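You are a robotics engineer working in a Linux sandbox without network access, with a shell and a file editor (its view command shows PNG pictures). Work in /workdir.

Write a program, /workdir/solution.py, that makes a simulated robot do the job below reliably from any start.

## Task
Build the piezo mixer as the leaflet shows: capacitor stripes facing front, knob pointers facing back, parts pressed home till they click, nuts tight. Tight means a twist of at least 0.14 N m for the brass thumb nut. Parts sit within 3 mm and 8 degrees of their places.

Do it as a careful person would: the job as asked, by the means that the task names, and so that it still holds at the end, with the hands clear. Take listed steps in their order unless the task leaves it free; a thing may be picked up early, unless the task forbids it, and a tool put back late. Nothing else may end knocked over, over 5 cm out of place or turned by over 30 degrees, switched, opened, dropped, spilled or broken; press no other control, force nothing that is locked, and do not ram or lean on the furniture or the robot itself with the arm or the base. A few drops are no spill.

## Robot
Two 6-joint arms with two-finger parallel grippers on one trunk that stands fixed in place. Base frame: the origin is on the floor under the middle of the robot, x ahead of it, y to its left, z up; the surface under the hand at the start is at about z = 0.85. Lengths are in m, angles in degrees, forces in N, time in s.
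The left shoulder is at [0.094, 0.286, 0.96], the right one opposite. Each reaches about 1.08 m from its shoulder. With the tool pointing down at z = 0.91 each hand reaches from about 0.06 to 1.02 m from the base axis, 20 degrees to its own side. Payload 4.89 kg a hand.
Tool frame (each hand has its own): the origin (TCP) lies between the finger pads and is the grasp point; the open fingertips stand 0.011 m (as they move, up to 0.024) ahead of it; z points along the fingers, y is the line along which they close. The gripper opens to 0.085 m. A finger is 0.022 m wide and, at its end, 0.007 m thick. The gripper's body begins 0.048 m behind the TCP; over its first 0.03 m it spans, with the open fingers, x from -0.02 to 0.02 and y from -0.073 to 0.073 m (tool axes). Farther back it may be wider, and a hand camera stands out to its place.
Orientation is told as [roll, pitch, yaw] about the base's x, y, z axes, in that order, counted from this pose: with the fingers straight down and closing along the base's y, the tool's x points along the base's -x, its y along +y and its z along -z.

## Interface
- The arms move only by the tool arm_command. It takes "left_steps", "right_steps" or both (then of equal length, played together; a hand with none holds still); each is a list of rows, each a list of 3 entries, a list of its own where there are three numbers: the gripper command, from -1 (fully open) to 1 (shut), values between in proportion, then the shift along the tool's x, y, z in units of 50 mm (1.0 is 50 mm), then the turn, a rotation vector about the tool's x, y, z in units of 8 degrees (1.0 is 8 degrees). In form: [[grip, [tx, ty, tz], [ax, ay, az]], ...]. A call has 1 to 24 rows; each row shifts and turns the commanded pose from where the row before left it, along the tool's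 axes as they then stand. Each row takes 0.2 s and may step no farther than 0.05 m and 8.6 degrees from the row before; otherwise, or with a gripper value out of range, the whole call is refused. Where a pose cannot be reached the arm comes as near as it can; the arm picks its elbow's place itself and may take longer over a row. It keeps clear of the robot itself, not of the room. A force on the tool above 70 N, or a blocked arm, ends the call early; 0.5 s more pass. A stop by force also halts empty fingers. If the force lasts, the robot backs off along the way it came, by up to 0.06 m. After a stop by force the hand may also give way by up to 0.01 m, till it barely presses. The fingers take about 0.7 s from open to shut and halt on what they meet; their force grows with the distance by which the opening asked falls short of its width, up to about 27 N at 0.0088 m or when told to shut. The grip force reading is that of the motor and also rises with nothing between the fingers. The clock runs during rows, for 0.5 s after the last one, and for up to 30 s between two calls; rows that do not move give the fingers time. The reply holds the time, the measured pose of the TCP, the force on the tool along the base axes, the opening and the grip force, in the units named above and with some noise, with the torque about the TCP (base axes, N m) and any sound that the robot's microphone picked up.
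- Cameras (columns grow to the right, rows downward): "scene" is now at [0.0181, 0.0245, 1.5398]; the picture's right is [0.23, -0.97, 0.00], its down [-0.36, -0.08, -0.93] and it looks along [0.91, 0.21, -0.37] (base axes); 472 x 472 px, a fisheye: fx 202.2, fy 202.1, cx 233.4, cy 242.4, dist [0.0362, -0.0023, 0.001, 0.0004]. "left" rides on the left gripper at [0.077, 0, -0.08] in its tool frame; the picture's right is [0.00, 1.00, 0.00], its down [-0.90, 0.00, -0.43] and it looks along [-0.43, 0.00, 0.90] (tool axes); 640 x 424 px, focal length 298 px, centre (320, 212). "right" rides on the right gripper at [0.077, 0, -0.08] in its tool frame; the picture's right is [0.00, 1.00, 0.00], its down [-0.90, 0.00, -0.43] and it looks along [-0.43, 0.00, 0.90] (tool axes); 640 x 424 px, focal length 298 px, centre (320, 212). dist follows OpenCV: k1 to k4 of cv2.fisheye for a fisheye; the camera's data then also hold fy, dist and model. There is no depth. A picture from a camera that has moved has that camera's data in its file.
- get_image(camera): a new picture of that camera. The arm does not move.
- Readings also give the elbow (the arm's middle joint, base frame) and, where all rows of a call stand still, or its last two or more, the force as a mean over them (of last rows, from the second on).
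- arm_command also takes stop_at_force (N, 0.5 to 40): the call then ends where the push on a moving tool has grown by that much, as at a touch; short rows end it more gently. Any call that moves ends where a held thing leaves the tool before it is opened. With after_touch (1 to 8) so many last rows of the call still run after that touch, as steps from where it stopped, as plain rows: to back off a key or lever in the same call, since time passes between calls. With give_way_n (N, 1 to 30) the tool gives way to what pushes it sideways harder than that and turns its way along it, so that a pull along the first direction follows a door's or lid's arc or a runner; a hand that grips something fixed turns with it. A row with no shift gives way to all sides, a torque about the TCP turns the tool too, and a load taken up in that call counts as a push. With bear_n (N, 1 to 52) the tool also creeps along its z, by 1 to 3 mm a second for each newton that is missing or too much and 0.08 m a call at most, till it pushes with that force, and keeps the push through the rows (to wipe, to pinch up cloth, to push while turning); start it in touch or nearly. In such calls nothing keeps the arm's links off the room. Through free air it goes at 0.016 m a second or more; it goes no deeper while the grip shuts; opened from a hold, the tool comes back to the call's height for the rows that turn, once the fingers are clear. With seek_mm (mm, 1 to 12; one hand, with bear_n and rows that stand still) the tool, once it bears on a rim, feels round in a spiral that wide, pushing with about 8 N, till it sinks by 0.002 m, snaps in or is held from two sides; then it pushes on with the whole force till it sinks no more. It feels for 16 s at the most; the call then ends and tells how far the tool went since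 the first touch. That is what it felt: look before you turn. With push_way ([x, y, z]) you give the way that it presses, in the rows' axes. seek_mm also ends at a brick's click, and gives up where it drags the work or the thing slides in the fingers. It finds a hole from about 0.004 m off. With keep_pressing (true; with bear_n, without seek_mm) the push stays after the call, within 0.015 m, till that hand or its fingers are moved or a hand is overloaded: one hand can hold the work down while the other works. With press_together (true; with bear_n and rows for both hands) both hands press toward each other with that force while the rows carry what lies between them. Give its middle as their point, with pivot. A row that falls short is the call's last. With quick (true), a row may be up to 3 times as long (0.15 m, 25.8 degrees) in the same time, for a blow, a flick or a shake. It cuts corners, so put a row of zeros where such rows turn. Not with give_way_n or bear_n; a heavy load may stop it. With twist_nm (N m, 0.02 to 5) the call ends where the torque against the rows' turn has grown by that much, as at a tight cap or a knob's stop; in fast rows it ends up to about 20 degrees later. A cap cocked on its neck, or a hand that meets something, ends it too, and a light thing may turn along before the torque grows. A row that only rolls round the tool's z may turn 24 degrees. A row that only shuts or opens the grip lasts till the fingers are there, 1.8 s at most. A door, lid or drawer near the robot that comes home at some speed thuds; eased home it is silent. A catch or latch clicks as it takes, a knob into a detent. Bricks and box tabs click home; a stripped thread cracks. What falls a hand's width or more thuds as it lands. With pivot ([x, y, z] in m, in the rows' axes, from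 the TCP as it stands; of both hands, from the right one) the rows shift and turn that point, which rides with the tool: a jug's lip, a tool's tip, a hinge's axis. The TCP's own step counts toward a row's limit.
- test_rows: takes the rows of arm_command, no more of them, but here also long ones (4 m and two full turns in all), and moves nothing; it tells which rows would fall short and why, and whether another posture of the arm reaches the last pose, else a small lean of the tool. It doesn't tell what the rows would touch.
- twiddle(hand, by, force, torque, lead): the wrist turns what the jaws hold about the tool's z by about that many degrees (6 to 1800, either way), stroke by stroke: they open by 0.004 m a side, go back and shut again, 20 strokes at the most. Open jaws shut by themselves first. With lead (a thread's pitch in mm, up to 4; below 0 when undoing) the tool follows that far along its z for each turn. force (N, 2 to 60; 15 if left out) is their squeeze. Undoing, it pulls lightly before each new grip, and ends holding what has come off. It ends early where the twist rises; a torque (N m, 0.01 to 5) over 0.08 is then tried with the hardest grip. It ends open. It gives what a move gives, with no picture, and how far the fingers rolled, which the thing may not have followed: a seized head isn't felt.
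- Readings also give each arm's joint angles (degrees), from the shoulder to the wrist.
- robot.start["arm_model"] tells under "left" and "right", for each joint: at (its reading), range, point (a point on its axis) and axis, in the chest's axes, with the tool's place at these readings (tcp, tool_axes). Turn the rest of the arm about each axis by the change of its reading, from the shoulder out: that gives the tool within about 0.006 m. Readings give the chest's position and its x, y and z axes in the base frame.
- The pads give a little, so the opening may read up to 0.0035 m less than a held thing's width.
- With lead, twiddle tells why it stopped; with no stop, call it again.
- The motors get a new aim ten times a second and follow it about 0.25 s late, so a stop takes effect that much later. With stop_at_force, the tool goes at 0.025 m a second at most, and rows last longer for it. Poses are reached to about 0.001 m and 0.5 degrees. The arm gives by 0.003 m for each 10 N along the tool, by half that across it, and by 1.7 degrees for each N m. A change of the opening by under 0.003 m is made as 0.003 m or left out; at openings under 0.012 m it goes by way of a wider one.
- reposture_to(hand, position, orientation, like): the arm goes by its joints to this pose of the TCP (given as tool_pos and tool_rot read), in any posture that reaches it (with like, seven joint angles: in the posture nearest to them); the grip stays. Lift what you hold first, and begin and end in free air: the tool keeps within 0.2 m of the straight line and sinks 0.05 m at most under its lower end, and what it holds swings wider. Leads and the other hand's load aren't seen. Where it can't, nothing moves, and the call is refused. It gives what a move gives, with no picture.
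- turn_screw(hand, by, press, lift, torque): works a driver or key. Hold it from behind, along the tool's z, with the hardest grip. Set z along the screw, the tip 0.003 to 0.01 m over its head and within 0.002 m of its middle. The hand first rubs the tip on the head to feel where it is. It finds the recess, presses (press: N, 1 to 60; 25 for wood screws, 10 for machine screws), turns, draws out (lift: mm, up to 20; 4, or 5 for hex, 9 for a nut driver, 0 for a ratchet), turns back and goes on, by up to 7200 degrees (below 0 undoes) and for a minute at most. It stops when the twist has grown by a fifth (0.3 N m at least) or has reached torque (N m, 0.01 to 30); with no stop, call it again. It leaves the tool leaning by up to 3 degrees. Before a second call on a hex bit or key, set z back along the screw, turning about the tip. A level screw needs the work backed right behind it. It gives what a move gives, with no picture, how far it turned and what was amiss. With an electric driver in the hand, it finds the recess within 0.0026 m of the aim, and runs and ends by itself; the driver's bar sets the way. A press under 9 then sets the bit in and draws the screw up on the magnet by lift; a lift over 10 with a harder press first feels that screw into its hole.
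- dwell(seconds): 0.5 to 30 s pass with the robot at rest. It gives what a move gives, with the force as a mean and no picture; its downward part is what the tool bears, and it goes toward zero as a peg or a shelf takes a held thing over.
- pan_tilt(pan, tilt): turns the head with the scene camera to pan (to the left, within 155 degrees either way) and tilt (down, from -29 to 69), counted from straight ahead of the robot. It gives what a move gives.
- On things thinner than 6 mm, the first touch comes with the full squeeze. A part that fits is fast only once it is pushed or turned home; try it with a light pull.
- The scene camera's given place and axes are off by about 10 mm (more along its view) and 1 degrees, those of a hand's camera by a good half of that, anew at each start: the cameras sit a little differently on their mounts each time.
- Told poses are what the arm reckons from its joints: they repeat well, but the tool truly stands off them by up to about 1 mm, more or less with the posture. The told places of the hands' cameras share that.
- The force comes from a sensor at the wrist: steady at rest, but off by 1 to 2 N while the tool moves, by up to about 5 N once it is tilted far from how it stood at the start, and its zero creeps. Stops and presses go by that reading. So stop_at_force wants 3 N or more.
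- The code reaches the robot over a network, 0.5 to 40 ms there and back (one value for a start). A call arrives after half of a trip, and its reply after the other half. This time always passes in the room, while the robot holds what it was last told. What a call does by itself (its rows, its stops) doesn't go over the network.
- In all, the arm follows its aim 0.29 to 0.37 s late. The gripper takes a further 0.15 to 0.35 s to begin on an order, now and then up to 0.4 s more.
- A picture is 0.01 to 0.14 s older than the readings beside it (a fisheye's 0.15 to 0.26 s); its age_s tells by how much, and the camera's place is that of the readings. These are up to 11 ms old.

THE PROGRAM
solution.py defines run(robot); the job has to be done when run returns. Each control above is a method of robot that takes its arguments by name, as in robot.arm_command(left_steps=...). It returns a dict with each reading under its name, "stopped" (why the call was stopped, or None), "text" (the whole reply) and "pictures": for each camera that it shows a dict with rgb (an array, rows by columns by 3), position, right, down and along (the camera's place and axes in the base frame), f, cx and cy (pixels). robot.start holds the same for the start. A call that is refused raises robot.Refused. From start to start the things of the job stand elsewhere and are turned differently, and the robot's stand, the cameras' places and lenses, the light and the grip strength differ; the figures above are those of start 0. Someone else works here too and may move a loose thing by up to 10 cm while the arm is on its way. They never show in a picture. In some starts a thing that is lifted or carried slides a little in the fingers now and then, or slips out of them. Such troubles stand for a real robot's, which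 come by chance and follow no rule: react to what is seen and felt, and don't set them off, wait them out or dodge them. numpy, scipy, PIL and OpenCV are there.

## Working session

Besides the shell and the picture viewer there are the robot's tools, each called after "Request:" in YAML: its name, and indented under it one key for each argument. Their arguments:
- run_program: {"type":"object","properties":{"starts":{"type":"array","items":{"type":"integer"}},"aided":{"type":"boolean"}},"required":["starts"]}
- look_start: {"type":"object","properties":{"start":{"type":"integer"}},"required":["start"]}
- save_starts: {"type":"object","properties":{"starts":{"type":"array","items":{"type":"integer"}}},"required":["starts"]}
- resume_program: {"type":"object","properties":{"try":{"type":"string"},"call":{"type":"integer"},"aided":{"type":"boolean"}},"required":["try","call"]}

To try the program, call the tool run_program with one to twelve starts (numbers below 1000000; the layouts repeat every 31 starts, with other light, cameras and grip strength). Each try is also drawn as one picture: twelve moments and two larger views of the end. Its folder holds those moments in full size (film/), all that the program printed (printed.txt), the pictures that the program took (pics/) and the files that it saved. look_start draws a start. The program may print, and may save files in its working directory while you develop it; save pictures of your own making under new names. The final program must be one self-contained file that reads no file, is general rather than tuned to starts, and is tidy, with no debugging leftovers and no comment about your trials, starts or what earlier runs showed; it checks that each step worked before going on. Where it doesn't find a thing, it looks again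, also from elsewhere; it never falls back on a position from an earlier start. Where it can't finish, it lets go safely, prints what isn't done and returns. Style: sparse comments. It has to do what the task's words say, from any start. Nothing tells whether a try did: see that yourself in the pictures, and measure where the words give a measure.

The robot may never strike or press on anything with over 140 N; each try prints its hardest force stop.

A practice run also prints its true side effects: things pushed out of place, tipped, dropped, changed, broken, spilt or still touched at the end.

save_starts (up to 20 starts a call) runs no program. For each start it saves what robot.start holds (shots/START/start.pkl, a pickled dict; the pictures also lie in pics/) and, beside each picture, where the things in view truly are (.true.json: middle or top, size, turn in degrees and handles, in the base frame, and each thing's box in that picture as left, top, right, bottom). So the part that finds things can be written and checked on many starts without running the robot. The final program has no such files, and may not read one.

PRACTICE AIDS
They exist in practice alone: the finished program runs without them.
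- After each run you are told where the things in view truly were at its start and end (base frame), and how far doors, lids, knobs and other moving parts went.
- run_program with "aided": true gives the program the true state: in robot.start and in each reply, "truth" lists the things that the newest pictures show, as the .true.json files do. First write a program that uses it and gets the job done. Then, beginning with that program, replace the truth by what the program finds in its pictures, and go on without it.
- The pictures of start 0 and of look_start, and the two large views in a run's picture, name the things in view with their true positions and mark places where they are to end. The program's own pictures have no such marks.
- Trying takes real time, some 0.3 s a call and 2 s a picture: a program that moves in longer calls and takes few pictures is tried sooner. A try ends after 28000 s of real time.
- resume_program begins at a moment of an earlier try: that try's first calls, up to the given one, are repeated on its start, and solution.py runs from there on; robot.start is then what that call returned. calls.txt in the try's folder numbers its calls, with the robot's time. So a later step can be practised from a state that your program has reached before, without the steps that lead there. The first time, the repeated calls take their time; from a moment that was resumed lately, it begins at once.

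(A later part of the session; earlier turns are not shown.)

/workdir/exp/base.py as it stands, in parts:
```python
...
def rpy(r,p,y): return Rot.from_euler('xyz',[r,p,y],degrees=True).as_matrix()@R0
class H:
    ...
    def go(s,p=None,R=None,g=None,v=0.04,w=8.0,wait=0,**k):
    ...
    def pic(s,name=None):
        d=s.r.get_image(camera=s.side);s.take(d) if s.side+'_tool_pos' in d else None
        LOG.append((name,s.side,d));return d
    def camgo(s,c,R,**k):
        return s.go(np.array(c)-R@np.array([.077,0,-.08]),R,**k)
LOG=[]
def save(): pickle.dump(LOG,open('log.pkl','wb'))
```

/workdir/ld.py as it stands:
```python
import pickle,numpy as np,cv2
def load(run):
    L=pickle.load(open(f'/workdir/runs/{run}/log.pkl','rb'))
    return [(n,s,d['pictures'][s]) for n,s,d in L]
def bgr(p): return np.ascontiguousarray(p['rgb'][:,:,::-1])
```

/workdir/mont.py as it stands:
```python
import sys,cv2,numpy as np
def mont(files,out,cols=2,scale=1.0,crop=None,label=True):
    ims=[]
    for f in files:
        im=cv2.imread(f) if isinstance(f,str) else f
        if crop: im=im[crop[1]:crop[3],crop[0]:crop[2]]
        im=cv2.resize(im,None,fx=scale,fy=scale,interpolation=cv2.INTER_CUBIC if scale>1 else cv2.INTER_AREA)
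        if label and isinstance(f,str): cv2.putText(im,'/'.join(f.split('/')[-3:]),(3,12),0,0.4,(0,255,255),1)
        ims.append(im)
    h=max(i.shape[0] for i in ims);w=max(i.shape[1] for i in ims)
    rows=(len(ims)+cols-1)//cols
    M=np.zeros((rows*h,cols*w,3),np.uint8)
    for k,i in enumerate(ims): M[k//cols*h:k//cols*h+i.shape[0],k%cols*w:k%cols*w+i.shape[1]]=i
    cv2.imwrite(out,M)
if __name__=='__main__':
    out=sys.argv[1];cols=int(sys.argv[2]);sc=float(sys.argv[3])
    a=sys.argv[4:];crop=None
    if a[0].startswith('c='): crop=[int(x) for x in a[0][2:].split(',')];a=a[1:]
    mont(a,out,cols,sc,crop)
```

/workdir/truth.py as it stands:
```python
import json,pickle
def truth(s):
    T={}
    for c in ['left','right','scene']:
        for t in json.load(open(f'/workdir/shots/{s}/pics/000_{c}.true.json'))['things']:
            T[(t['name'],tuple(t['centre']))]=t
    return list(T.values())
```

View /workdir/tmp/a.png

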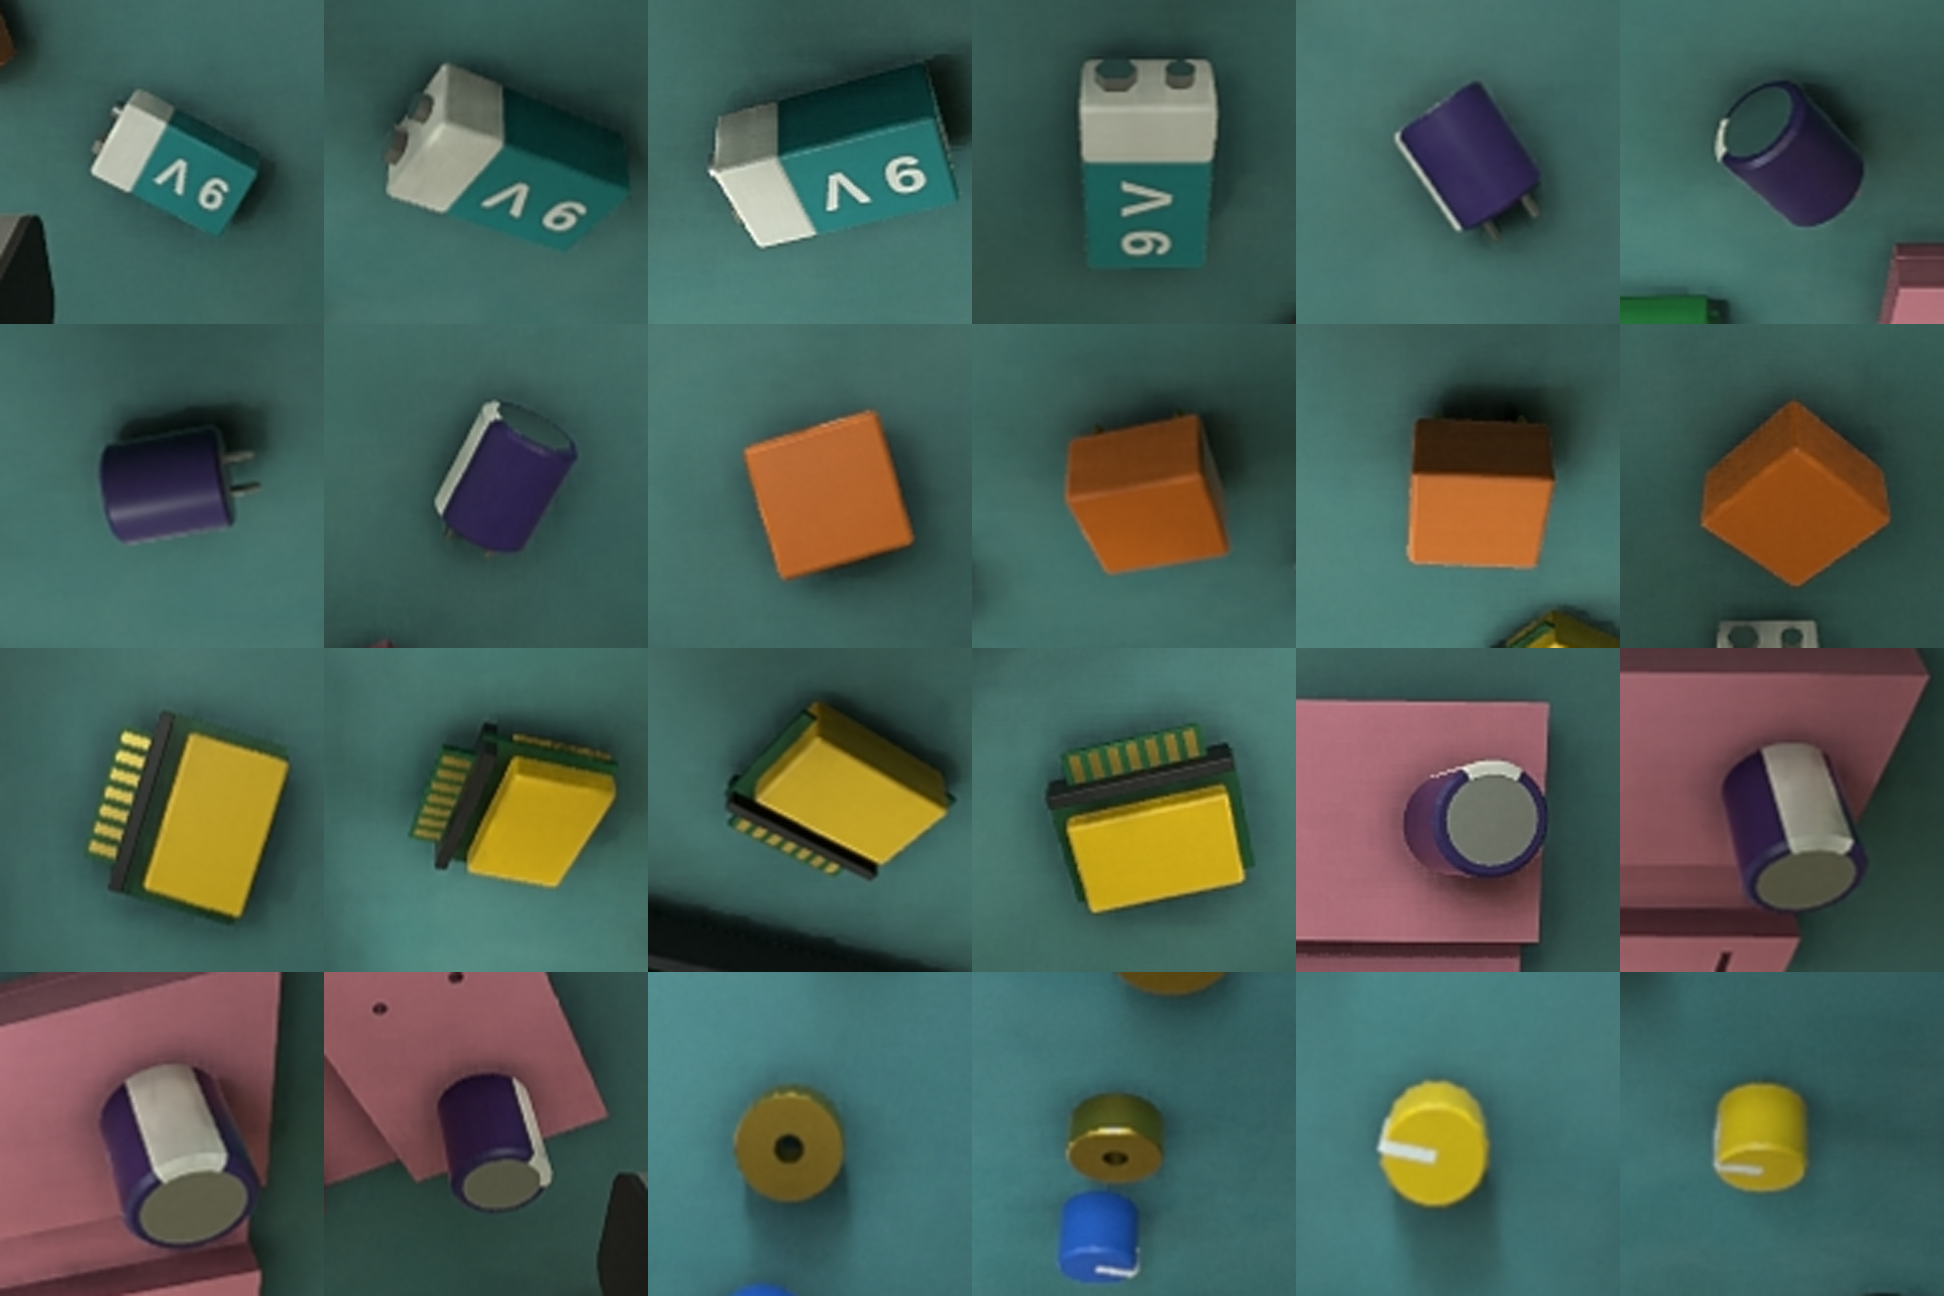

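```bash
cd /workdir; cat > ba.py <<'E'
from ld import *
from scipy.spatial.transform import Rotation as Rot
from scipy.optimize import least_squares
def cam(p,x=np.zeros(6)):
    R=np.stack([p['right'],p['down'],p['along']],1);U,_,V=np.linalg.svd(R);R=U@V
    return p['position']+R@x[:3],R@Rot.from_rotvec(x[3:6]).as_matrix()
def rect(p,x,org,ex,ey,ext,res=0.0002):
    c,R=cam(p,x)
    K=np.array([[p['f'],0,p['cx']+OFF],[0,p['f'],p['cy']+OFF],[0,0,1]])
    Hm=K@R.T@np.stack([ex*res,-ey*res,org+ex*ext[0]+ey*ext[3]-c],1)
    return cv2.warpPerspective(bgr(p),Hm,(int((ext[1]-ext[0])/res),int((ext[3]-ext[2])/res)),flags=cv2.INTER_CUBIC|cv2.WARP_INVERSE_MAP)
OFF=-0.5
if __name__=='__main__':
    L=load('004_start0');V=[p for n,s,p in L[5:50]]
    sift=cv2.SIFT_create(contrastThreshold=0.02)
    m=np.full((424,640),255,np.uint8);m[262:,:235]=0;m[262:,420:]=0;m[400:]=0
    F=[sift.detectAndCompute(cv2.cvtColor(p['rgb'],cv2.COLOR_RGB2GRAY),m) for p in V]
    M=[]
    bf=cv2.BFMatcher()
    for i in range(len(V)):
        for j in range(i):
            for a,b in bf.knnMatch(F[i][1],F[j][1],k=2):
                if a.distance<0.6*b.distance: M.append((i,j,*F[i][0][a.queryIdx].pt,*F[j][0][a.trainIdx].pt))
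    M=np.array(M);print(len(M))
    M[:,2:]-=0.25
    I,J=M[:,0].astype(int),M[:,1].astype(int)
    def res(x,full=False):
        C=[cam(p,x) for p in V];c=np.array([a for a,b in C]);R=np.array([b for a,b in C])
        f=V[0]['f']*(1+x[6])
        def ray(I,uv):
            q=(uv-[320+x[8],212+x[9]])/f;q=q*(1+x[7]*(q**2).sum(1))[:,None]
            d=np.einsum('nij,nj->ni',R[I],np.c_[q,np.ones(len(q))]);return d/np.linalg.norm(d,axis=1)[:,None]
        a,b=ray(I,M[:,2:4]),ray(J,M[:,4:6]);n=np.cross(a,b);nn=np.linalg.norm(n,axis=1)
        return ((c[I]-c[J])*n).sum(1)/np.maximum(nn,0.1)*1000
    for free in ([0,1,2,3,4,5],[0,1,2,3,4,5,6,7],list(range(10))):
        def mk(y):
            x=np.zeros(10);x[8:]=-0.5;x[free]=y;return x
        y=np.zeros(len(free))
        for sc in (3,1,0.4): y=least_squares(lambda y:res(mk(y)),y,loss='cauchy',f_scale=sc,x_scale='jac').x
        x=mk(y);r=res(x);print((x[:3]*1000).round(2),np.degrees(x[3:6]).round(2),x[6:].round(4),np.median(abs(r)),(abs(r)<1).mean())
        if len(free)==6: np.save('tmp/he0.npy',x[:6])
E
python3 ba.py
cat > tmp/r.py <<'E'
import sys;sys.path.insert(0,'/workdir')
from ba import *
from mont import mont
L=load('004_start0');x=np.load('tmp/he0.npy')
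a=np.radians(-3);ex=np.array([np.cos(a),np.sin(a),0]);ey=np.array([-np.sin(a),np.cos(a),0])
ims=[]
for z in (0.857,0.860,0.863,0.866):
    S=np.array([rect(L[i][2],x,np.array([0.643,0.18,z]),ex,ey,(-.14,.14,-.085,.085),0.0003) for i in range(5,21)])
    ims.append(np.median(S,0).astype(np.uint8))
mont(ims,'tmp/a.png',2,1)
E
python3 tmp/r.py
```

```text
6433
[-5.1  -0.05 -7.41] [ 0.16  0.5  -0.37] [ 0.   0.  -0.5 -0.5] 0.7851168488611554 0.5198196797761542
[-5.14 -0.12 -7.49] [ 0.15  0.51 -0.37] [ 1.1e-03  4.0e-04 -5.0e-01 -5.0e-01] 0.7796539007438462 0.5201305767138193
[-5.03 -0.15 -7.44] [ 0.18  0.55 -0.38] [ 9.000e-04  2.000e-04 -1.190e-01 -7.317e-01] 0.7821519814632711 0.5201305767138193
```

View /workdir/tmp/a.png

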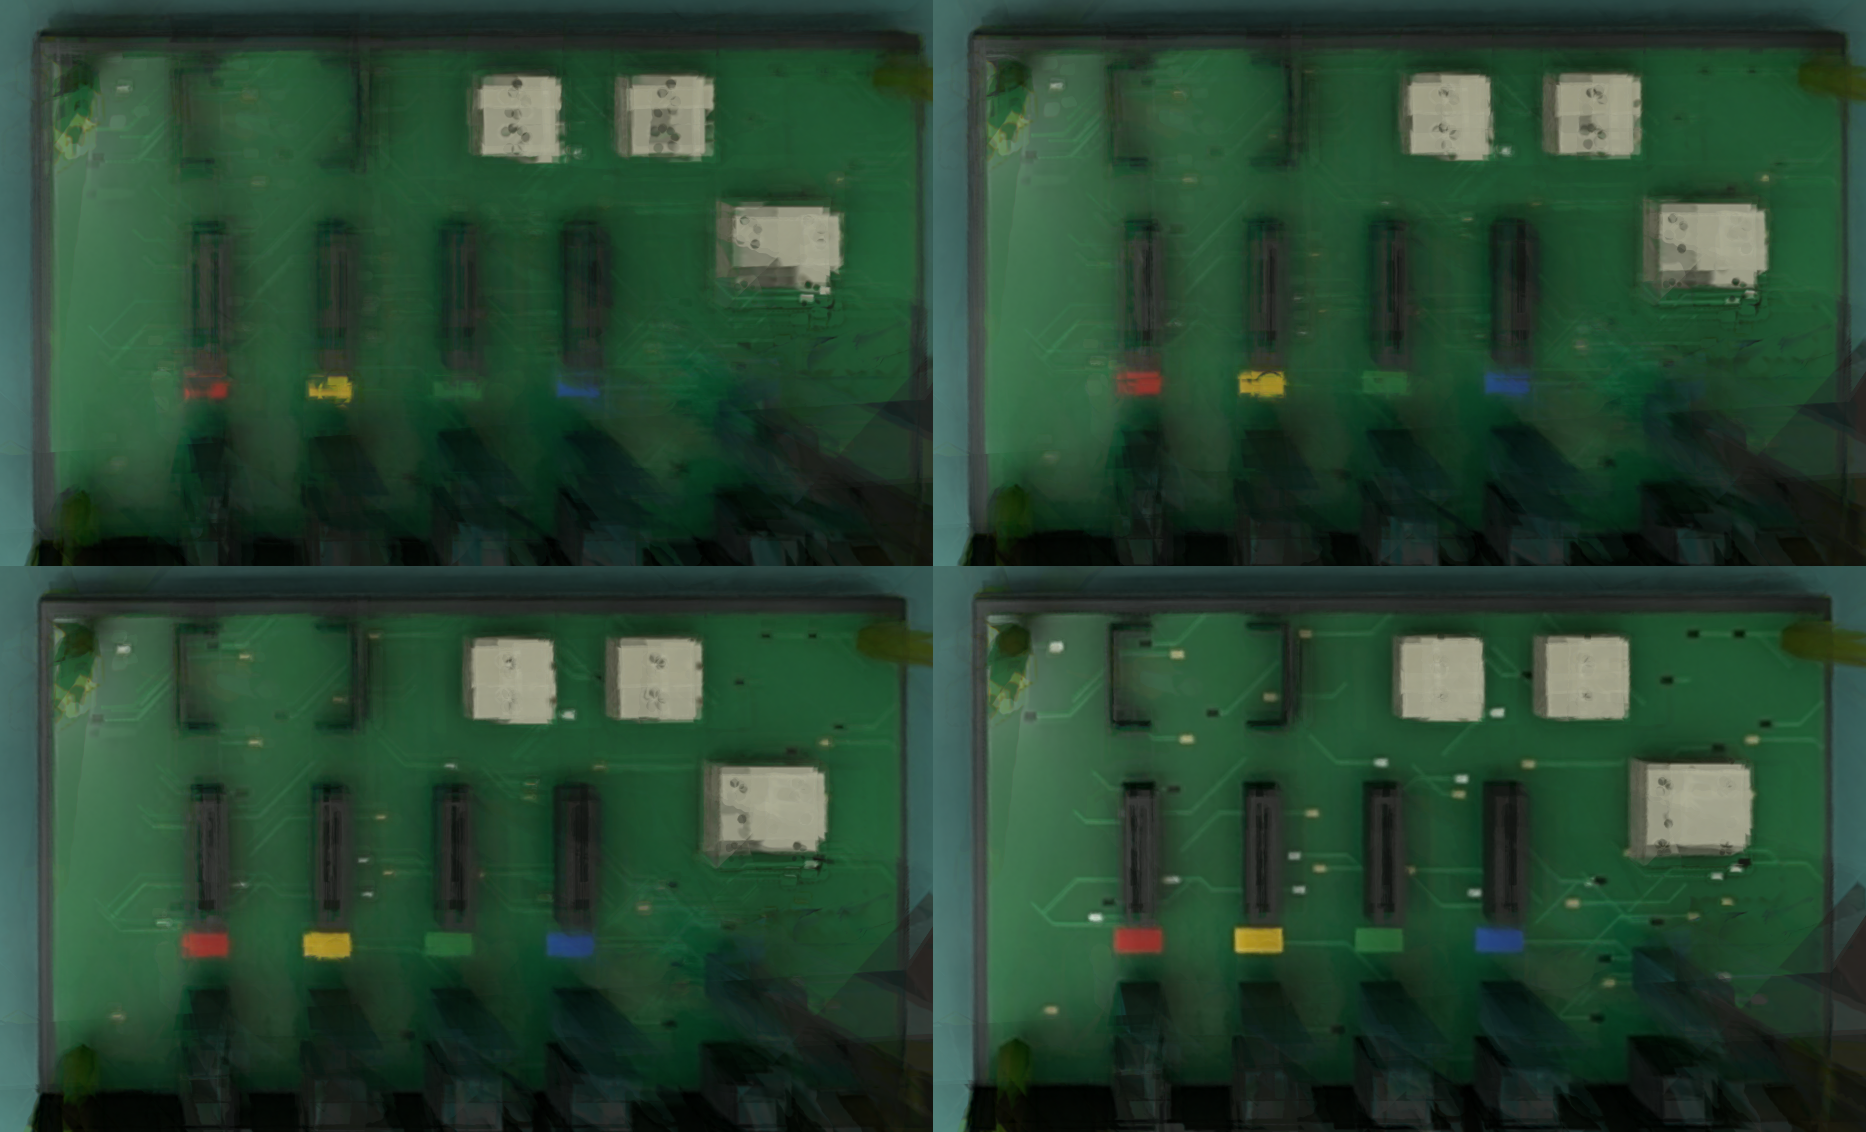

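```bash
cd /workdir; cat > tmp/r.py <<'E'
import sys;sys.path.insert(0,'/workdir')
from ba import *
from mont import mont
ims=[]
def top(p,res=0.004):
    X,Y=np.meshgrid(np.arange(1.4,0.1,-res),np.arange(0.85,-0.45,-res),indexing='ij')
    d=np.stack([X,Y,0*X+0.85],-1)-p['position'];x,y,z=d@p['right'],d@p['down'],d@p['along']
    if 'dist' in p:
        r=np.hypot(x,y);t=np.arctan2(r,z);k=p['dist'];td=t*(1+k[0]*t**2+k[1]*t**4+k[2]*t**6+k[3]*t**8);u=p['f']*td*x/r+p['cx'];v=p['fy']*td*y/r+p['cy']
    else: u=p['f']*x/z+p['cx'];v=p['f']*y/z+p['cy']
    return cv2.remap(bgr(p),u.astype('f4'),v.astype('f4'),cv2.INTER_LINEAR)
for s in range(31):
    d=pickle.load(open(f'shots/{s}/start.pkl','rb'))
    im=top(d['pictures']['scene'],0.005)
    im=np.clip(im*(130/im.mean()),0,255).astype('u1')
    for g in np.arange(0.2,1.4,0.2): cv2.line(im,(0,int((1.4-g)/.005)),(8,int((1.4-g)/.005)),(0,0,255))
    for g in np.arange(-0.4,0.85,0.2): cv2.line(im,(int((.85-g)/.005),250),(int((.85-g)/.005),260),(0,0,255))
    cv2.putText(im,str(s),(3,14),0,.5,(0,255,255));ims.append(im)
mont(ims,'tmp/a.png',8,.95)
for s in (0,5,13,21):
    d=pickle.load(open(f'shots/{s}/start.pkl','rb'))
    print(s,[(k,v['f'],v['cx'],v['cy'],v['rgb'].shape) for k,v in d['pictures'].items()])
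    for h in('left','right'):
        m=d['arm_model'][h];P=np.array(m['point']);A=np.array(m['axis'])
        print(P[0],np.linalg.norm(np.diff(np.r_[P,[m['tcp']]],axis=0),axis=1).round(4),((P-P[0])@A[1]).round(4))
E
python3 tmp/r.py
```

```text
0 [('scene', 202.2, 233.4, 242.4, (472, 472, 3)), ('right', 297.8, 320.0, 212.0, (424, 640, 3)), ('left', 297.8, 320.0, 212.0, (424, 640, 3))]
[0.06 0.42 0.  ] [0.138  0.     0.4447 0.392  0.127  0.1413 0.1421] [ 0.     -0.138  -0.138  -0.007  -0.007  -0.134  -0.1339]
[ 0.06 -0.42  0.  ] [0.138  0.     0.4448 0.392  0.127  0.1415 0.142 ] [0.    0.138 0.138 0.007 0.007 0.134 0.134]
5 [('scene', 202.2, 233.4, 242.4, (472, 472, 3)), ('right', 297.8, 320.0, 212.0, (424, 640, 3)), ('left', 297.8, 320.0, 212.0, (424, 640, 3))]
[0.06 0.42 0.  ] [0.138  0.     0.4447 0.392  0.127  0.1415 0.142 ] [ 0.    -0.138 -0.138 -0.007 -0.007 -0.134 -0.134]
[ 0.06 -0.42  0.  ] [0.138  0.     0.4448 0.3921 0.127  0.1415 0.142 ] [0.    0.138 0.138 0.007 0.007 0.134 0.134]
13 [('scene', 202.2, 233.4, 242.4, (472, 472, 3)), ('right', 297.8, 320.0, 212.0, (424, 640, 3)), ('left', 297.8, 320.0, 212.0, (424, 640, 3))]
[0.06 0.42 0.  ] [0.1381 0.     0.4447 0.392  0.127  0.1414 0.1421] [ 0.     -0.138  -0.138  -0.007  -0.0071 -0.1341 -0.134 ]
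[ 0.06 -0.42  0.  ] [0.138  0.     0.4447 0.392  0.127  0.1414 0.142 ] [0.    0.138 0.138 0.007 0.007 0.134 0.134]
21 [('scene', 202.2, 233.4, 242.4, (472, 472, 3)), ('right', 297.8, 320.0, 212.0, (424, 640, 3)), ('left', 297.8, 320.0, 212.0, (424, 640, 3))]
[0.06 0.42 0.  ] [0.138  0.     0.4447 0.392  0.1269 0.1413 0.1421] [ 0.     -0.1379 -0.1379 -0.007  -0.007  -0.134  -0.1339]
[ 0.06 -0.42  0.  ] [0.138  0.     0.4447 0.3919 0.1269 0.1415 0.142 ] [0.     0.1381 0.1381 0.007  0.007  0.134  0.1341]
```

View /workdir/tmp/a.png

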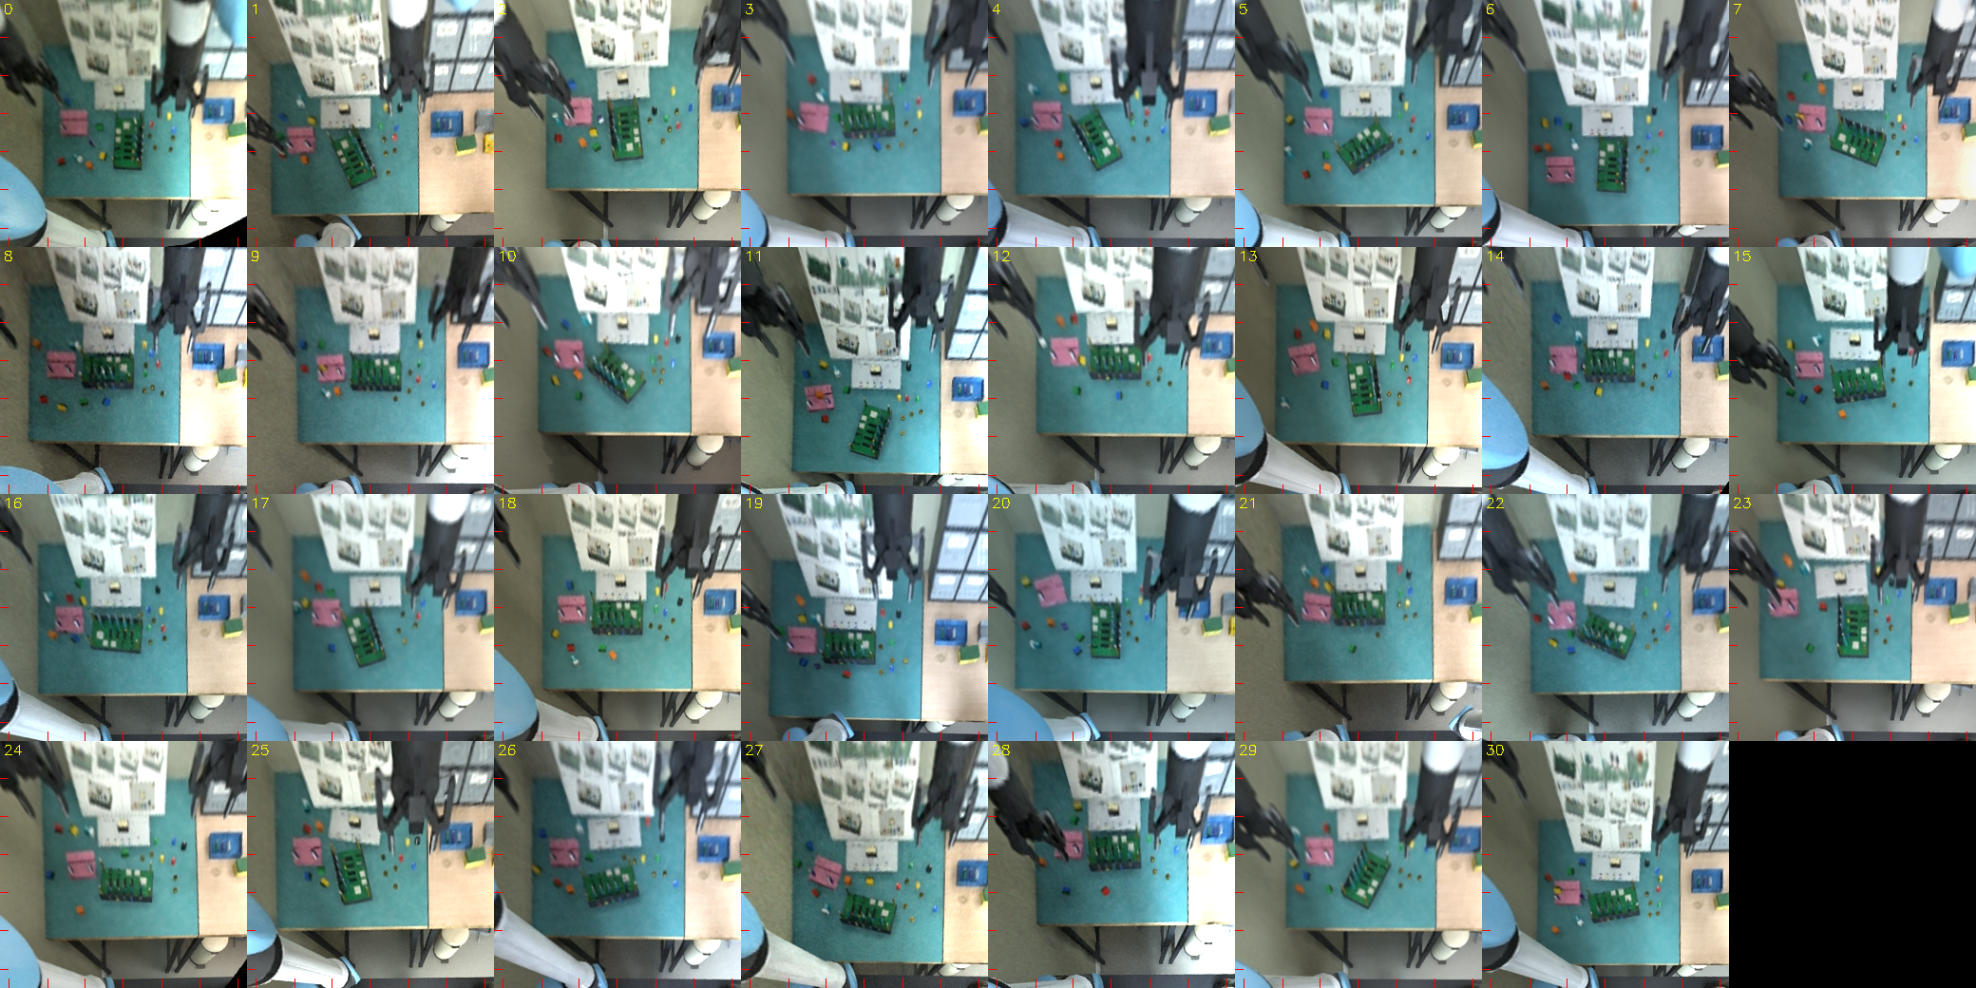

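```bash
cd /workdir; mkdir -p src
cat > src/10_kin.py <<'E'
import math

import cv2
import numpy as np
from scipy.spatial.transform import Rotation

MM = 0.001
EX, EY, EZ = np.eye(3)
DOWN = np.diag([-1.0, 1.0, -1.0])
SIDE = {"left": 1, "right": -1}
JOINT_LOW = np.array([-165, -90, 10, -60, 12, -171])
JOINT_HIGH = np.array([165, 107, 158, 268, 165, 171])


def rot(axis, degrees):
    return cv2.Rodrigues(np.asarray(axis, float) * math.radians(degrees))[0]


def rotvec(R):
    return Rotation.from_matrix(R).as_rotvec(degrees=True)


def unit(v):
    return v / (np.linalg.norm(v, axis=-1, keepdims=True) + 1e-12)


def pose(p=(0, 0, 0), R=None):
    T = np.eye(4)
    T[:3, 3] = p
    if R is not None:
        T[:3, :3] = R
    return T


def inv(T):
    return pose(-T[:3, :3].T @ T[:3, 3], T[:3, :3].T)


def apply(T, points):
    return np.asarray(points) @ T[:3, :3].T + T[:3, 3]


def shifted(T, by):
    return pose(T[:3, 3] + by, T[:3, :3])


def dot(a, b):
    return (a * b).sum(-1)


def shoulder(side):
    return np.array([0.06, 0.42 * SIDE[side], 0.96])


def joints_for(side, T):
    """Joint angles (degrees) of tool poses, and whether each lies in range."""
    s = SIDE[side]
    T = np.asarray(T).reshape(-1, 4, 4)
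    x, z = T[:, :3, 0], T[:, :3, 2]
    wrist = T[:, :3, 3] - 0.242 * z - shoulder(side)
    r = np.maximum(np.hypot(wrist[:, 0], wrist[:, 1]), 0.135)
    head = np.arctan2(wrist[:, 1], wrist[:, 0]) + s * np.arcsin(0.134 / r)
    out = np.stack([np.cos(head), np.sin(head), 0 * head], 1)
    across = np.cross(EZ, out)
    link = unit(np.cross(z, across))
    a, b = dot(wrist - 0.1 * link, out), (wrist - 0.1 * link)[:, 2]
    elbow = np.arccos(np.clip((a * a + b * b - 0.425**2 - 0.392**2) / (2 * 0.425 * 0.392), -1, 1))
    lift = np.arctan2(a, b) - np.arctan2(0.392 * np.sin(elbow), 0.425 + 0.392 * np.cos(elbow))
    bend = lift + elbow + np.pi / 2 - np.arctan2(dot(link, out), link[:, 2])
    bend = (bend + 1.35) % (2 * np.pi) - 1.35
    swing = np.pi / 2 + np.arcsin(np.clip(s * dot(z, across), -1, 1))
    spin = s * np.arctan2(dot(np.cross(link, x), z), -dot(link, x))
    q = np.degrees(np.stack([-s * head, lift, elbow, bend, swing, spin], 1))
    return q, ((q > JOINT_LOW) & (q < JOINT_HIGH)).all(1) & (r > 0.2)


def chain(side, q):
    """Tool poses and the corner points of the arm at joint angles."""
    s = SIDE[side]
    q = np.radians(np.asarray(q, float).reshape(-1, 6))
    head = -s * q[:, 0]
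    out = np.stack([np.cos(head), np.sin(head), 0 * head], 1)
    across = np.cross(EZ, out)

    def leaning(angle):
        return out * np.sin(angle)[:, None] + EZ * np.cos(angle)[:, None]

    inward = -s * across
    top = shoulder(side) + 0.138 * inward
    elbow = top + 0.425 * leaning(q[:, 1])
    fore = elbow - 0.131 * inward
    fore_end = fore + 0.392 * leaning(q[:, 1] + q[:, 2])
    knee = fore_end + 0.127 * inward
    link = leaning(q[:, 1] + q[:, 2] + np.pi / 2 - q[:, 3])
    wrist = knee + 0.1 * link
    z = np.cross(across, link) * np.sin(q[:, 4:5]) + inward * np.cos(q[:, 4:5])
    x = -link * np.cos(q[:, 5:]) + s * np.cross(z, link) * np.sin(q[:, 5:])
    T = np.tile(np.eye(4), (len(q), 1, 1))
    T[:, :3] = np.stack([x, np.cross(z, x), z, wrist + 0.242 * z], -1)
    return T, np.stack([top, elbow, fore, fore_end, knee, wrist], 1)
E
cat > tmp/t.py <<'E'
exec(open('/workdir/src/10_kin.py').read())
import re
for l in open('/workdir/runs/004_start0/printed.txt'):
    if l.startswith('go') and 'left' in l[:8] and 'blocked' in l:
        q=np.array(eval(l[l.rindex('['):]))[[0,1,3,4,5,6]]
        T,P=chain('left',q);print(T[0,:3,3].round(4),P[0,2].round(3),P[0,3].round(3),q,joints_for('left',T))
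q=np.array([54.9, -3.8,  123.9, 129.0, 120.3, 70.3]);T,P=chain('right',q);print(T[0,:3,3],Rotation.from_matrix(T[0,:3,:3]@DOWN).as_euler('xyz',degrees=True),joints_for('right',T))
import sys;sys.path.insert(0,'/workdir')
from ba import *
L=load('004_start0');x=np.load('tmp/he0.npy')
im=rect(L[38][2],x,np.array([0.6,0.6,0.85]),EX,EY,(-.1,.1,-.05,.05),0.001)
for i in (30,34,38,46):
    im=rect(L[i][2],x,np.array([0.6,0.6,0.85]),EX,EY,(-.1,.1,-.05,.05),0.001).astype(float).mean(1);print(0.65-0.001*np.argmax(np.diff(im[:,0]-im[:,2])))
E
python3 tmp/t.py
cat > exp/e3.py <<'E'
import builtins
OUT=open('out.txt','w')
def print(*a): builtins.print(*a,file=OUT,flush=True)
CA=np.array([-.43,0,.9]);CA/=np.linalg.norm(CA)
def view(h,t,dist,yaw,tilt,name):
    R=rpy(0,25.4-tilt,yaw)
    c=np.array(t)-dist*(R@CA)
    h.camgo(c,R,wait=2);h.pic(name);LOG[-1][2]['hands']=h.d
def run(robot):
    L=H(robot,'left');R=H(robot,'right')
    R.go([0.45,-0.3,1.2])
    L.go([0.7,0.3,1.1])
    for yaw,tilt,d,t in ((0,25,.24,[0.87,0.227,0.865]),(-40,45,.24,[0.899,0.227,0.865]),(-80,55,.22,[0.899,0.3,0.865]),(-80,75,.27,[0.89,0.33,0.875]),(60,55,.22,[0.899,0.15,0.865]),(-10,65,.3,[0.85,0.3,0.87])):
        L.go(L.p+[0,0,.08]);view(L,t,d,yaw,tilt,'panel')
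    for yaw,tilt,d,t in ((0,60,.24,[0.6,0.16,0.89]),(-80,60,.22,[0.6,0.18,0.89]),(-80,60,.22,[0.7,0.18,0.89]),(70,50,.25,[0.64,0.15,0.89]),(0,-10,.17,[0.6,0.15,0.9]),(0,-10,.17,[0.7,0.15,0.9])):
        L.go(L.p+[0,0,.08]);view(L,t,d,yaw,tilt,'ch')
    L.go([0.55,0.3,1.15],rpy(0,0,0))
    R.go([0.7,-0.1,1.1]);
    for yaw,tilt in ((0,25),(30,45)): view(R,[0.87,-0.01,0.858] if yaw==0 else [0.919,0.002,0.858],0.18,yaw,tilt,'blk')
    R.go([0.5,-0.05,1.05],rpy(0,0,0))
    for ry,g in ((0,-1),(90,-1),(90,0),(90,0.7),(45,0.7)):
        R.go(R=rpy(0,0,ry),g=g,wait=5)
        view(L,[0.5,-0.05,1.11],0.3,-90,75,'grip')
    L.go([0.5,0.25,1.1],rpy(0,0,0))
    for g in (-1,-0.5,0,0.5,1):
        L.go(g=g,wait=4);L.pic('g');LOG[-1][2]['hands']=L.d
    # nearness of the hands
    R.go([0.5,-0.1,1.05],rpy(0,0,0),g=0)
    c=np.array([0.5,0.08,1.0])
    for a in (60,45):
        RR=rpy(a,0,0)@Rot.from_euler('z',-90,degrees=True).as_matrix();RL=rpy(-a,0,0)
        R.go(c-RR[:,2]*0.1,RR,g=0);L.go(c-RL[:,2]*0.12,RL,g=0.5)
        R.go(c-RR[:,2]*0.02,RR)
        for dd in (0.06,0.045,0.035):
            L.go(c-RL[:,2]*dd,v=0.01,wait=2)
        L.pic('near');R.pic('near')
        L.go(c-RL[:,2]*0.12,RL);R.go(c-RR[:,2]*0.1,RR)
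    save()
E
cat exp/base.py exp/e3.py > solution.py
```

```text
[0.5398 0.4933 0.9976] [0.105 0.431 1.383] [0.447 0.573 1.253] [-22.6   6.2 103.1  99.   94.1 -22.5] (array([[-22.6,   6.2, 103.1,  99. ,  94.1, -22.5]]), array([ True]))
[0.5582 0.4587 0.9252] [0.082 0.425 1.384] [0.348 0.581 1.142] [-30.4   2.9 125.3 133.3  69.5 -78.3] (array([[-30.4,   2.9, 125.3, 133.3,  69.5, -78.3]]), array([ True]))
[0.7206 0.4725 0.9336] [0.201 0.468 1.358] [0.492 0.582 1.122] [-21.4  20.5 106.6 146.6  76.1 -36. ] (array([[-21.4,  20.5, 106.6, 146.6,  76.1, -36. ]]), array([ True]))
[ 0.30446708 -0.05145556  0.99651842] [ -1.50230172 -31.42828892 -17.39153774] (array([[ 54.9,  -3.8, 123.9, 129. , 120.3,  70.3]]), array([ True]))
0.645
0.5690000000000001
0.5800000000000001
0.645
```

Request:
run_program:
  starts: [0]
  aided: true

```text
start 0: the program ran to its end; ended at 128 s after 92 calls; force stops 0; side effects: none; picture: runs/005_start0/film.png
truly, at the start (base frame, m): mixer chassis middle [0.643, 0.18, 0.887], turned -3.0 degrees; mixer panel middle [0.899, 0.227, 0.872], turned -90.0 degrees; block battery middle [0.571, 0.449, 0.859], turned -119.0 degrees; purple capacitor middle [0.719, 0.518, 0.873], turned -90.0 degrees; purple capacitor middle [0.647, 0.375, 0.861], turned 18.0 degrees; orange output module middle [0.528, 0.385, 0.862], turned -73.0 degrees; red channel card middle [0.55, 0.538, 0.856], turned -160.0 degrees; yellow channel card middle [0.582, 0.313, 0.856], turned -106.0 degrees; green channel card middle [0.739, 0.335, 0.856], turned 3.0 degrees; blue channel card middle [0.868, 0.509, 0.856], turned 119.0 degrees; brass thumb nut middle [0.63, 0.041, 0.855], turned 75.0 degrees; brass thumb nut middle [0.62, -0.042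, 0.855], turned -121.0 degrees; brass thumb nut middle [0.692, 0.069, 0.855], turned -129.0 degrees; brass thumb nut middle [0.68, -0.054, 0.855], turned -77.0 degrees; red level knob middle [0.75, 0.059, 0.858], turned 28.0 degrees; yellow level knob middle [0.793, -0.032, 0.858], turned 167.0 degrees
truly, at the end (base frame, m): mixer chassis middle [0.643, 0.18, 0.887], turned -3.0 degrees; mixer panel middle [0.899, 0.227, 0.872], turned -90.0 degrees; block battery middle [0.571, 0.449, 0.859], turned -119.0 degrees; purple capacitor middle [0.719, 0.518, 0.873], turned -90.0 degrees; purple capacitor middle [0.647, 0.375, 0.861], turned 18.0 degrees; orange output module middle [0.528, 0.385, 0.862], turned -73.0 degrees; red channel card middle [0.55, 0.538, 0.856], turned -160.0 degrees; yellow channel card middle [0.582, 0.313, 0.856], turned -106.0 degrees; green channel card middle [0.739, 0.335, 0.856], turned 3.0 degrees; blue channel card middle [0.868, 0.509, 0.856], turned 119.0 degrees; brass thumb nut middle [0.63, 0.041, 0.855], turned 75.0 degrees; brass thumb nut middle [0.62, -0.042, 0.855], turned -121.0 degrees; brass thumb nut middle [0.692, 0.069, 0.855], turned -129.0 degrees; brass thumb nut middle [0.68, -0.054, 0.855], turned -77.0 degrees; yellow level knob middle [0.793, -0.032, 0.858], turned 167.0 degrees; green level knob middle [0.805, 0.023, 0.858], turned -68.0 degrees
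```

```bash
cd /workdir; grep '^go' runs/005_start0/out.txt | grep -v None | cut -c1-250;  grep '^go' runs/005_start0/out.txt | tail -18 | cut -c1-140; python3 - <<'E'
from ld import *
from mont import mont
L=load('005_start0')
print([(i,n) for i,(n,s,p) in enumerate(L)])
mont([bgr(L[i][2])[::-1,::-1] for i in (0,2,3,4,6,7,8,10,11)],'tmp/a.png',3,1)
mont([np.clip((bgr(L[i][2])[::-1,::-1]/255.)**.6*255,0,255).astype('u1') for i in (14,15,16,17,18,24,25,26,27)],'tmp/b.png',3,1)
E
```

```text
go left [0.8861 0.3729 0.9592] err [-1.8 -5.8  3.9] [0.2 0.3 1.2] w 0.0852 F [ 1.4 -1.5  1.4] t 13.9 stopped in row 8 (left hand): the arm was blocked; the commanded pose is now the measured one [] [-14.1, 46.6, 0.0, 54.4, 99.1, 60.8, -93.4]
go left [0.8639 0.4779 0.951 ] err [  16.9 -126.6   90.7] [18.3  2.8  0. ] w 0.0852 F [ 1.4 -0.2  1.3] t 16.8 stopped in row 3 (left hand): the arm was blocked (forearm on something outside); the commanded pose is now the measured one [] [-13.5, 44.2
go left [0.5  0.25 1.1 ] err [ 0.7 -0.5 -0.1] [ 0.2 -0.3  0. ] w 0.0 F [0.6 1.  0.4] t 101.3 None [] [4.8, -5.1, 0.0, 101.2, 96.4, 90.2, 4.8
go right [ 0.5  -0.1   1.05] err [-14.2  -6.8   9.5] [0.1 0.  0.1] w 0.0424 F [0.3 0.4 0.1] t 103.2 None [] [21.6, 3.8, 0.0, 98.4, 102.2, 89
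go right [ 0.5    -0.0066  1.05  ] err [-13.6  -7.   10.2] [ 0.1 -0.3 -0.1] w 0.0424 F [2.2 0.5 0.2] t 106.7 None [] [8.2, 4.5, 0.0, 121.1, 
go left [0.5    0.1839 1.06  ] err [ 0.1 -0.5  0.3] [-0.1 -0.1 -0.2] w 0.0208 F [ 2.8 -1.8  2.1] t 109.0 None [] [-14.2, -3.7, 0.0, 118.4, 9
go right [0.5    0.0627 1.01  ] err [-14.2  -6.4  10.3] [ 0.  -0.2 -0. ] w 0.0424 F [ 2.3  0.  -0.2] t 110.1 None [] [16.6, 15.4, 0.0, 118.8
go left [0.5   0.132 1.03 ] err [ 0.1 -0.3  0.2] [-0.1  0.  -0.2] w 0.0208 F [ 2.5 -2.   2.3] t 112.4 None [] [-7.3, 0.0, 0.0, 122.7, 109.9,
go left [0.5    0.119  1.0225] err [ 0.2 -0.5 -0.2] [-0.1  0.  -0.2] w 0.0208 F [ 2.3 -2.4  1.9] t 113.9 None [] [-5.5, 1.4, 0.0, 123.6, 115
go left [0.5    0.1103 1.0175] err [ 0.3 -0.4 -0.1] [-0.1  0.  -0.2] w 0.0208 F [ 2.5 -1.8  2.4] t 115.2 None [] [-4.4, 2.4, 0.0, 124.1, 118
go left [0.5    0.1839 1.06  ] err [ 0.  -0.6 -0.2] [-0.1 -0.1 -0.1] w 0.0208 F [ 2.4 -2.8  2.1] t 116.5 None [] [-14.2, -3.7, 0.0, 118.5, 9
go right [ 0.5    -0.0066  1.05  ] err [-14.   -6.4   9.5] [ 0.3 -0.2 -0.2] w 0.0424 F [ 2.2  0.7 -0.2] t 117.6 None [] [8.2, 4.6, 0.0, 121.
go right [0.5    0.0093 1.0707] err [-14.3  -6.6   9.6] [ 0.  -0.1  0. ] w 0.0424 F [1.7 0.6 0.2] t 118.7 None [] [14.8, 2.7, 0.0, 111.1, 12
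go left [0.5    0.1649 1.0849] err [ 0.  -0.5 -0.3] [ 0.  -0.1  0.1] w 0.0208 F [ 2.  -1.4  1.4] t 119.8 None [] [-6.5, -6.3, 0.0, 113.5, 10
go right [0.5    0.0659 1.0141] err [-13.3  -6.5  10.2] [-0.1 -0.1  0.1] w 0.0424 F [1.3 0.8 0.9] t 120.8 None [] [21.1, 11.8, 0.0, 111.4, 1
go left [0.5    0.1224 1.0424] err [ 0.2 -0.9  0.5] [ 0.  -0.1  0.2] w 0.0208 F [ 2.2 -1.4  1.5] t 123.1 None [] [-0.9, -2.1, 0.0, 117.8, 11
go left [0.5    0.1118 1.0318] err [ 0.1 -0.9 -0.3] [ 0.  -0.1  0.1] w 0.0208 F [ 1.4 -1.4  1.7] t 124.6 None [] [0.5, -0.8, 0.0, 118.7, 118
go left [0.5    0.1047 1.0247] err [0.9 0.6 0.9] [-0.1 -0.2  0.3] w 0.0208 F [2.2 2.  4.7] t 125.9 None [] [1.2, 0.1, 0.0, 119.2, 120.9, 44.
go left [0.5    0.1649 1.0849] err [ 0.2 -0.7 -0.2] [-0.1 -0.2  0.2] w 0.0208 F [ 1.6 -1.3  1.5] t 127.3 None [] [-6.5, -6.4, 0.0, 113.6, 10
go right [0.5    0.0093 1.0707] err [-14.1  -7.    9.7] [ 0.1 -0.2 -0.1] w 0.0424 F [ 1.4  0.9 -0.4] t 128.3 None [] [14.8, 2.7, 0.0, 111.2,
[(0, 'panel'), (1, 'panel'), (2, 'panel'), (3, 'panel'), (4, 'panel'), (5, 'panel'), (6, 'ch'), (7, 'ch'), (8, 'ch'), (9, 'ch'), (10, 'ch'), (11, 'ch'), (12, 'blk'), (13, 'blk'), (14, 'grip'), (15, 'grip'), (16, 'grip'), (17, 'grip'), (18, 'grip'), (19, 'g'), (20, 'g'), (21, 'g'), (22, 'g'), (23, 'g'), (24, 'near'), (25, 'near'), (26, 'near'), (27, 'near')]
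```

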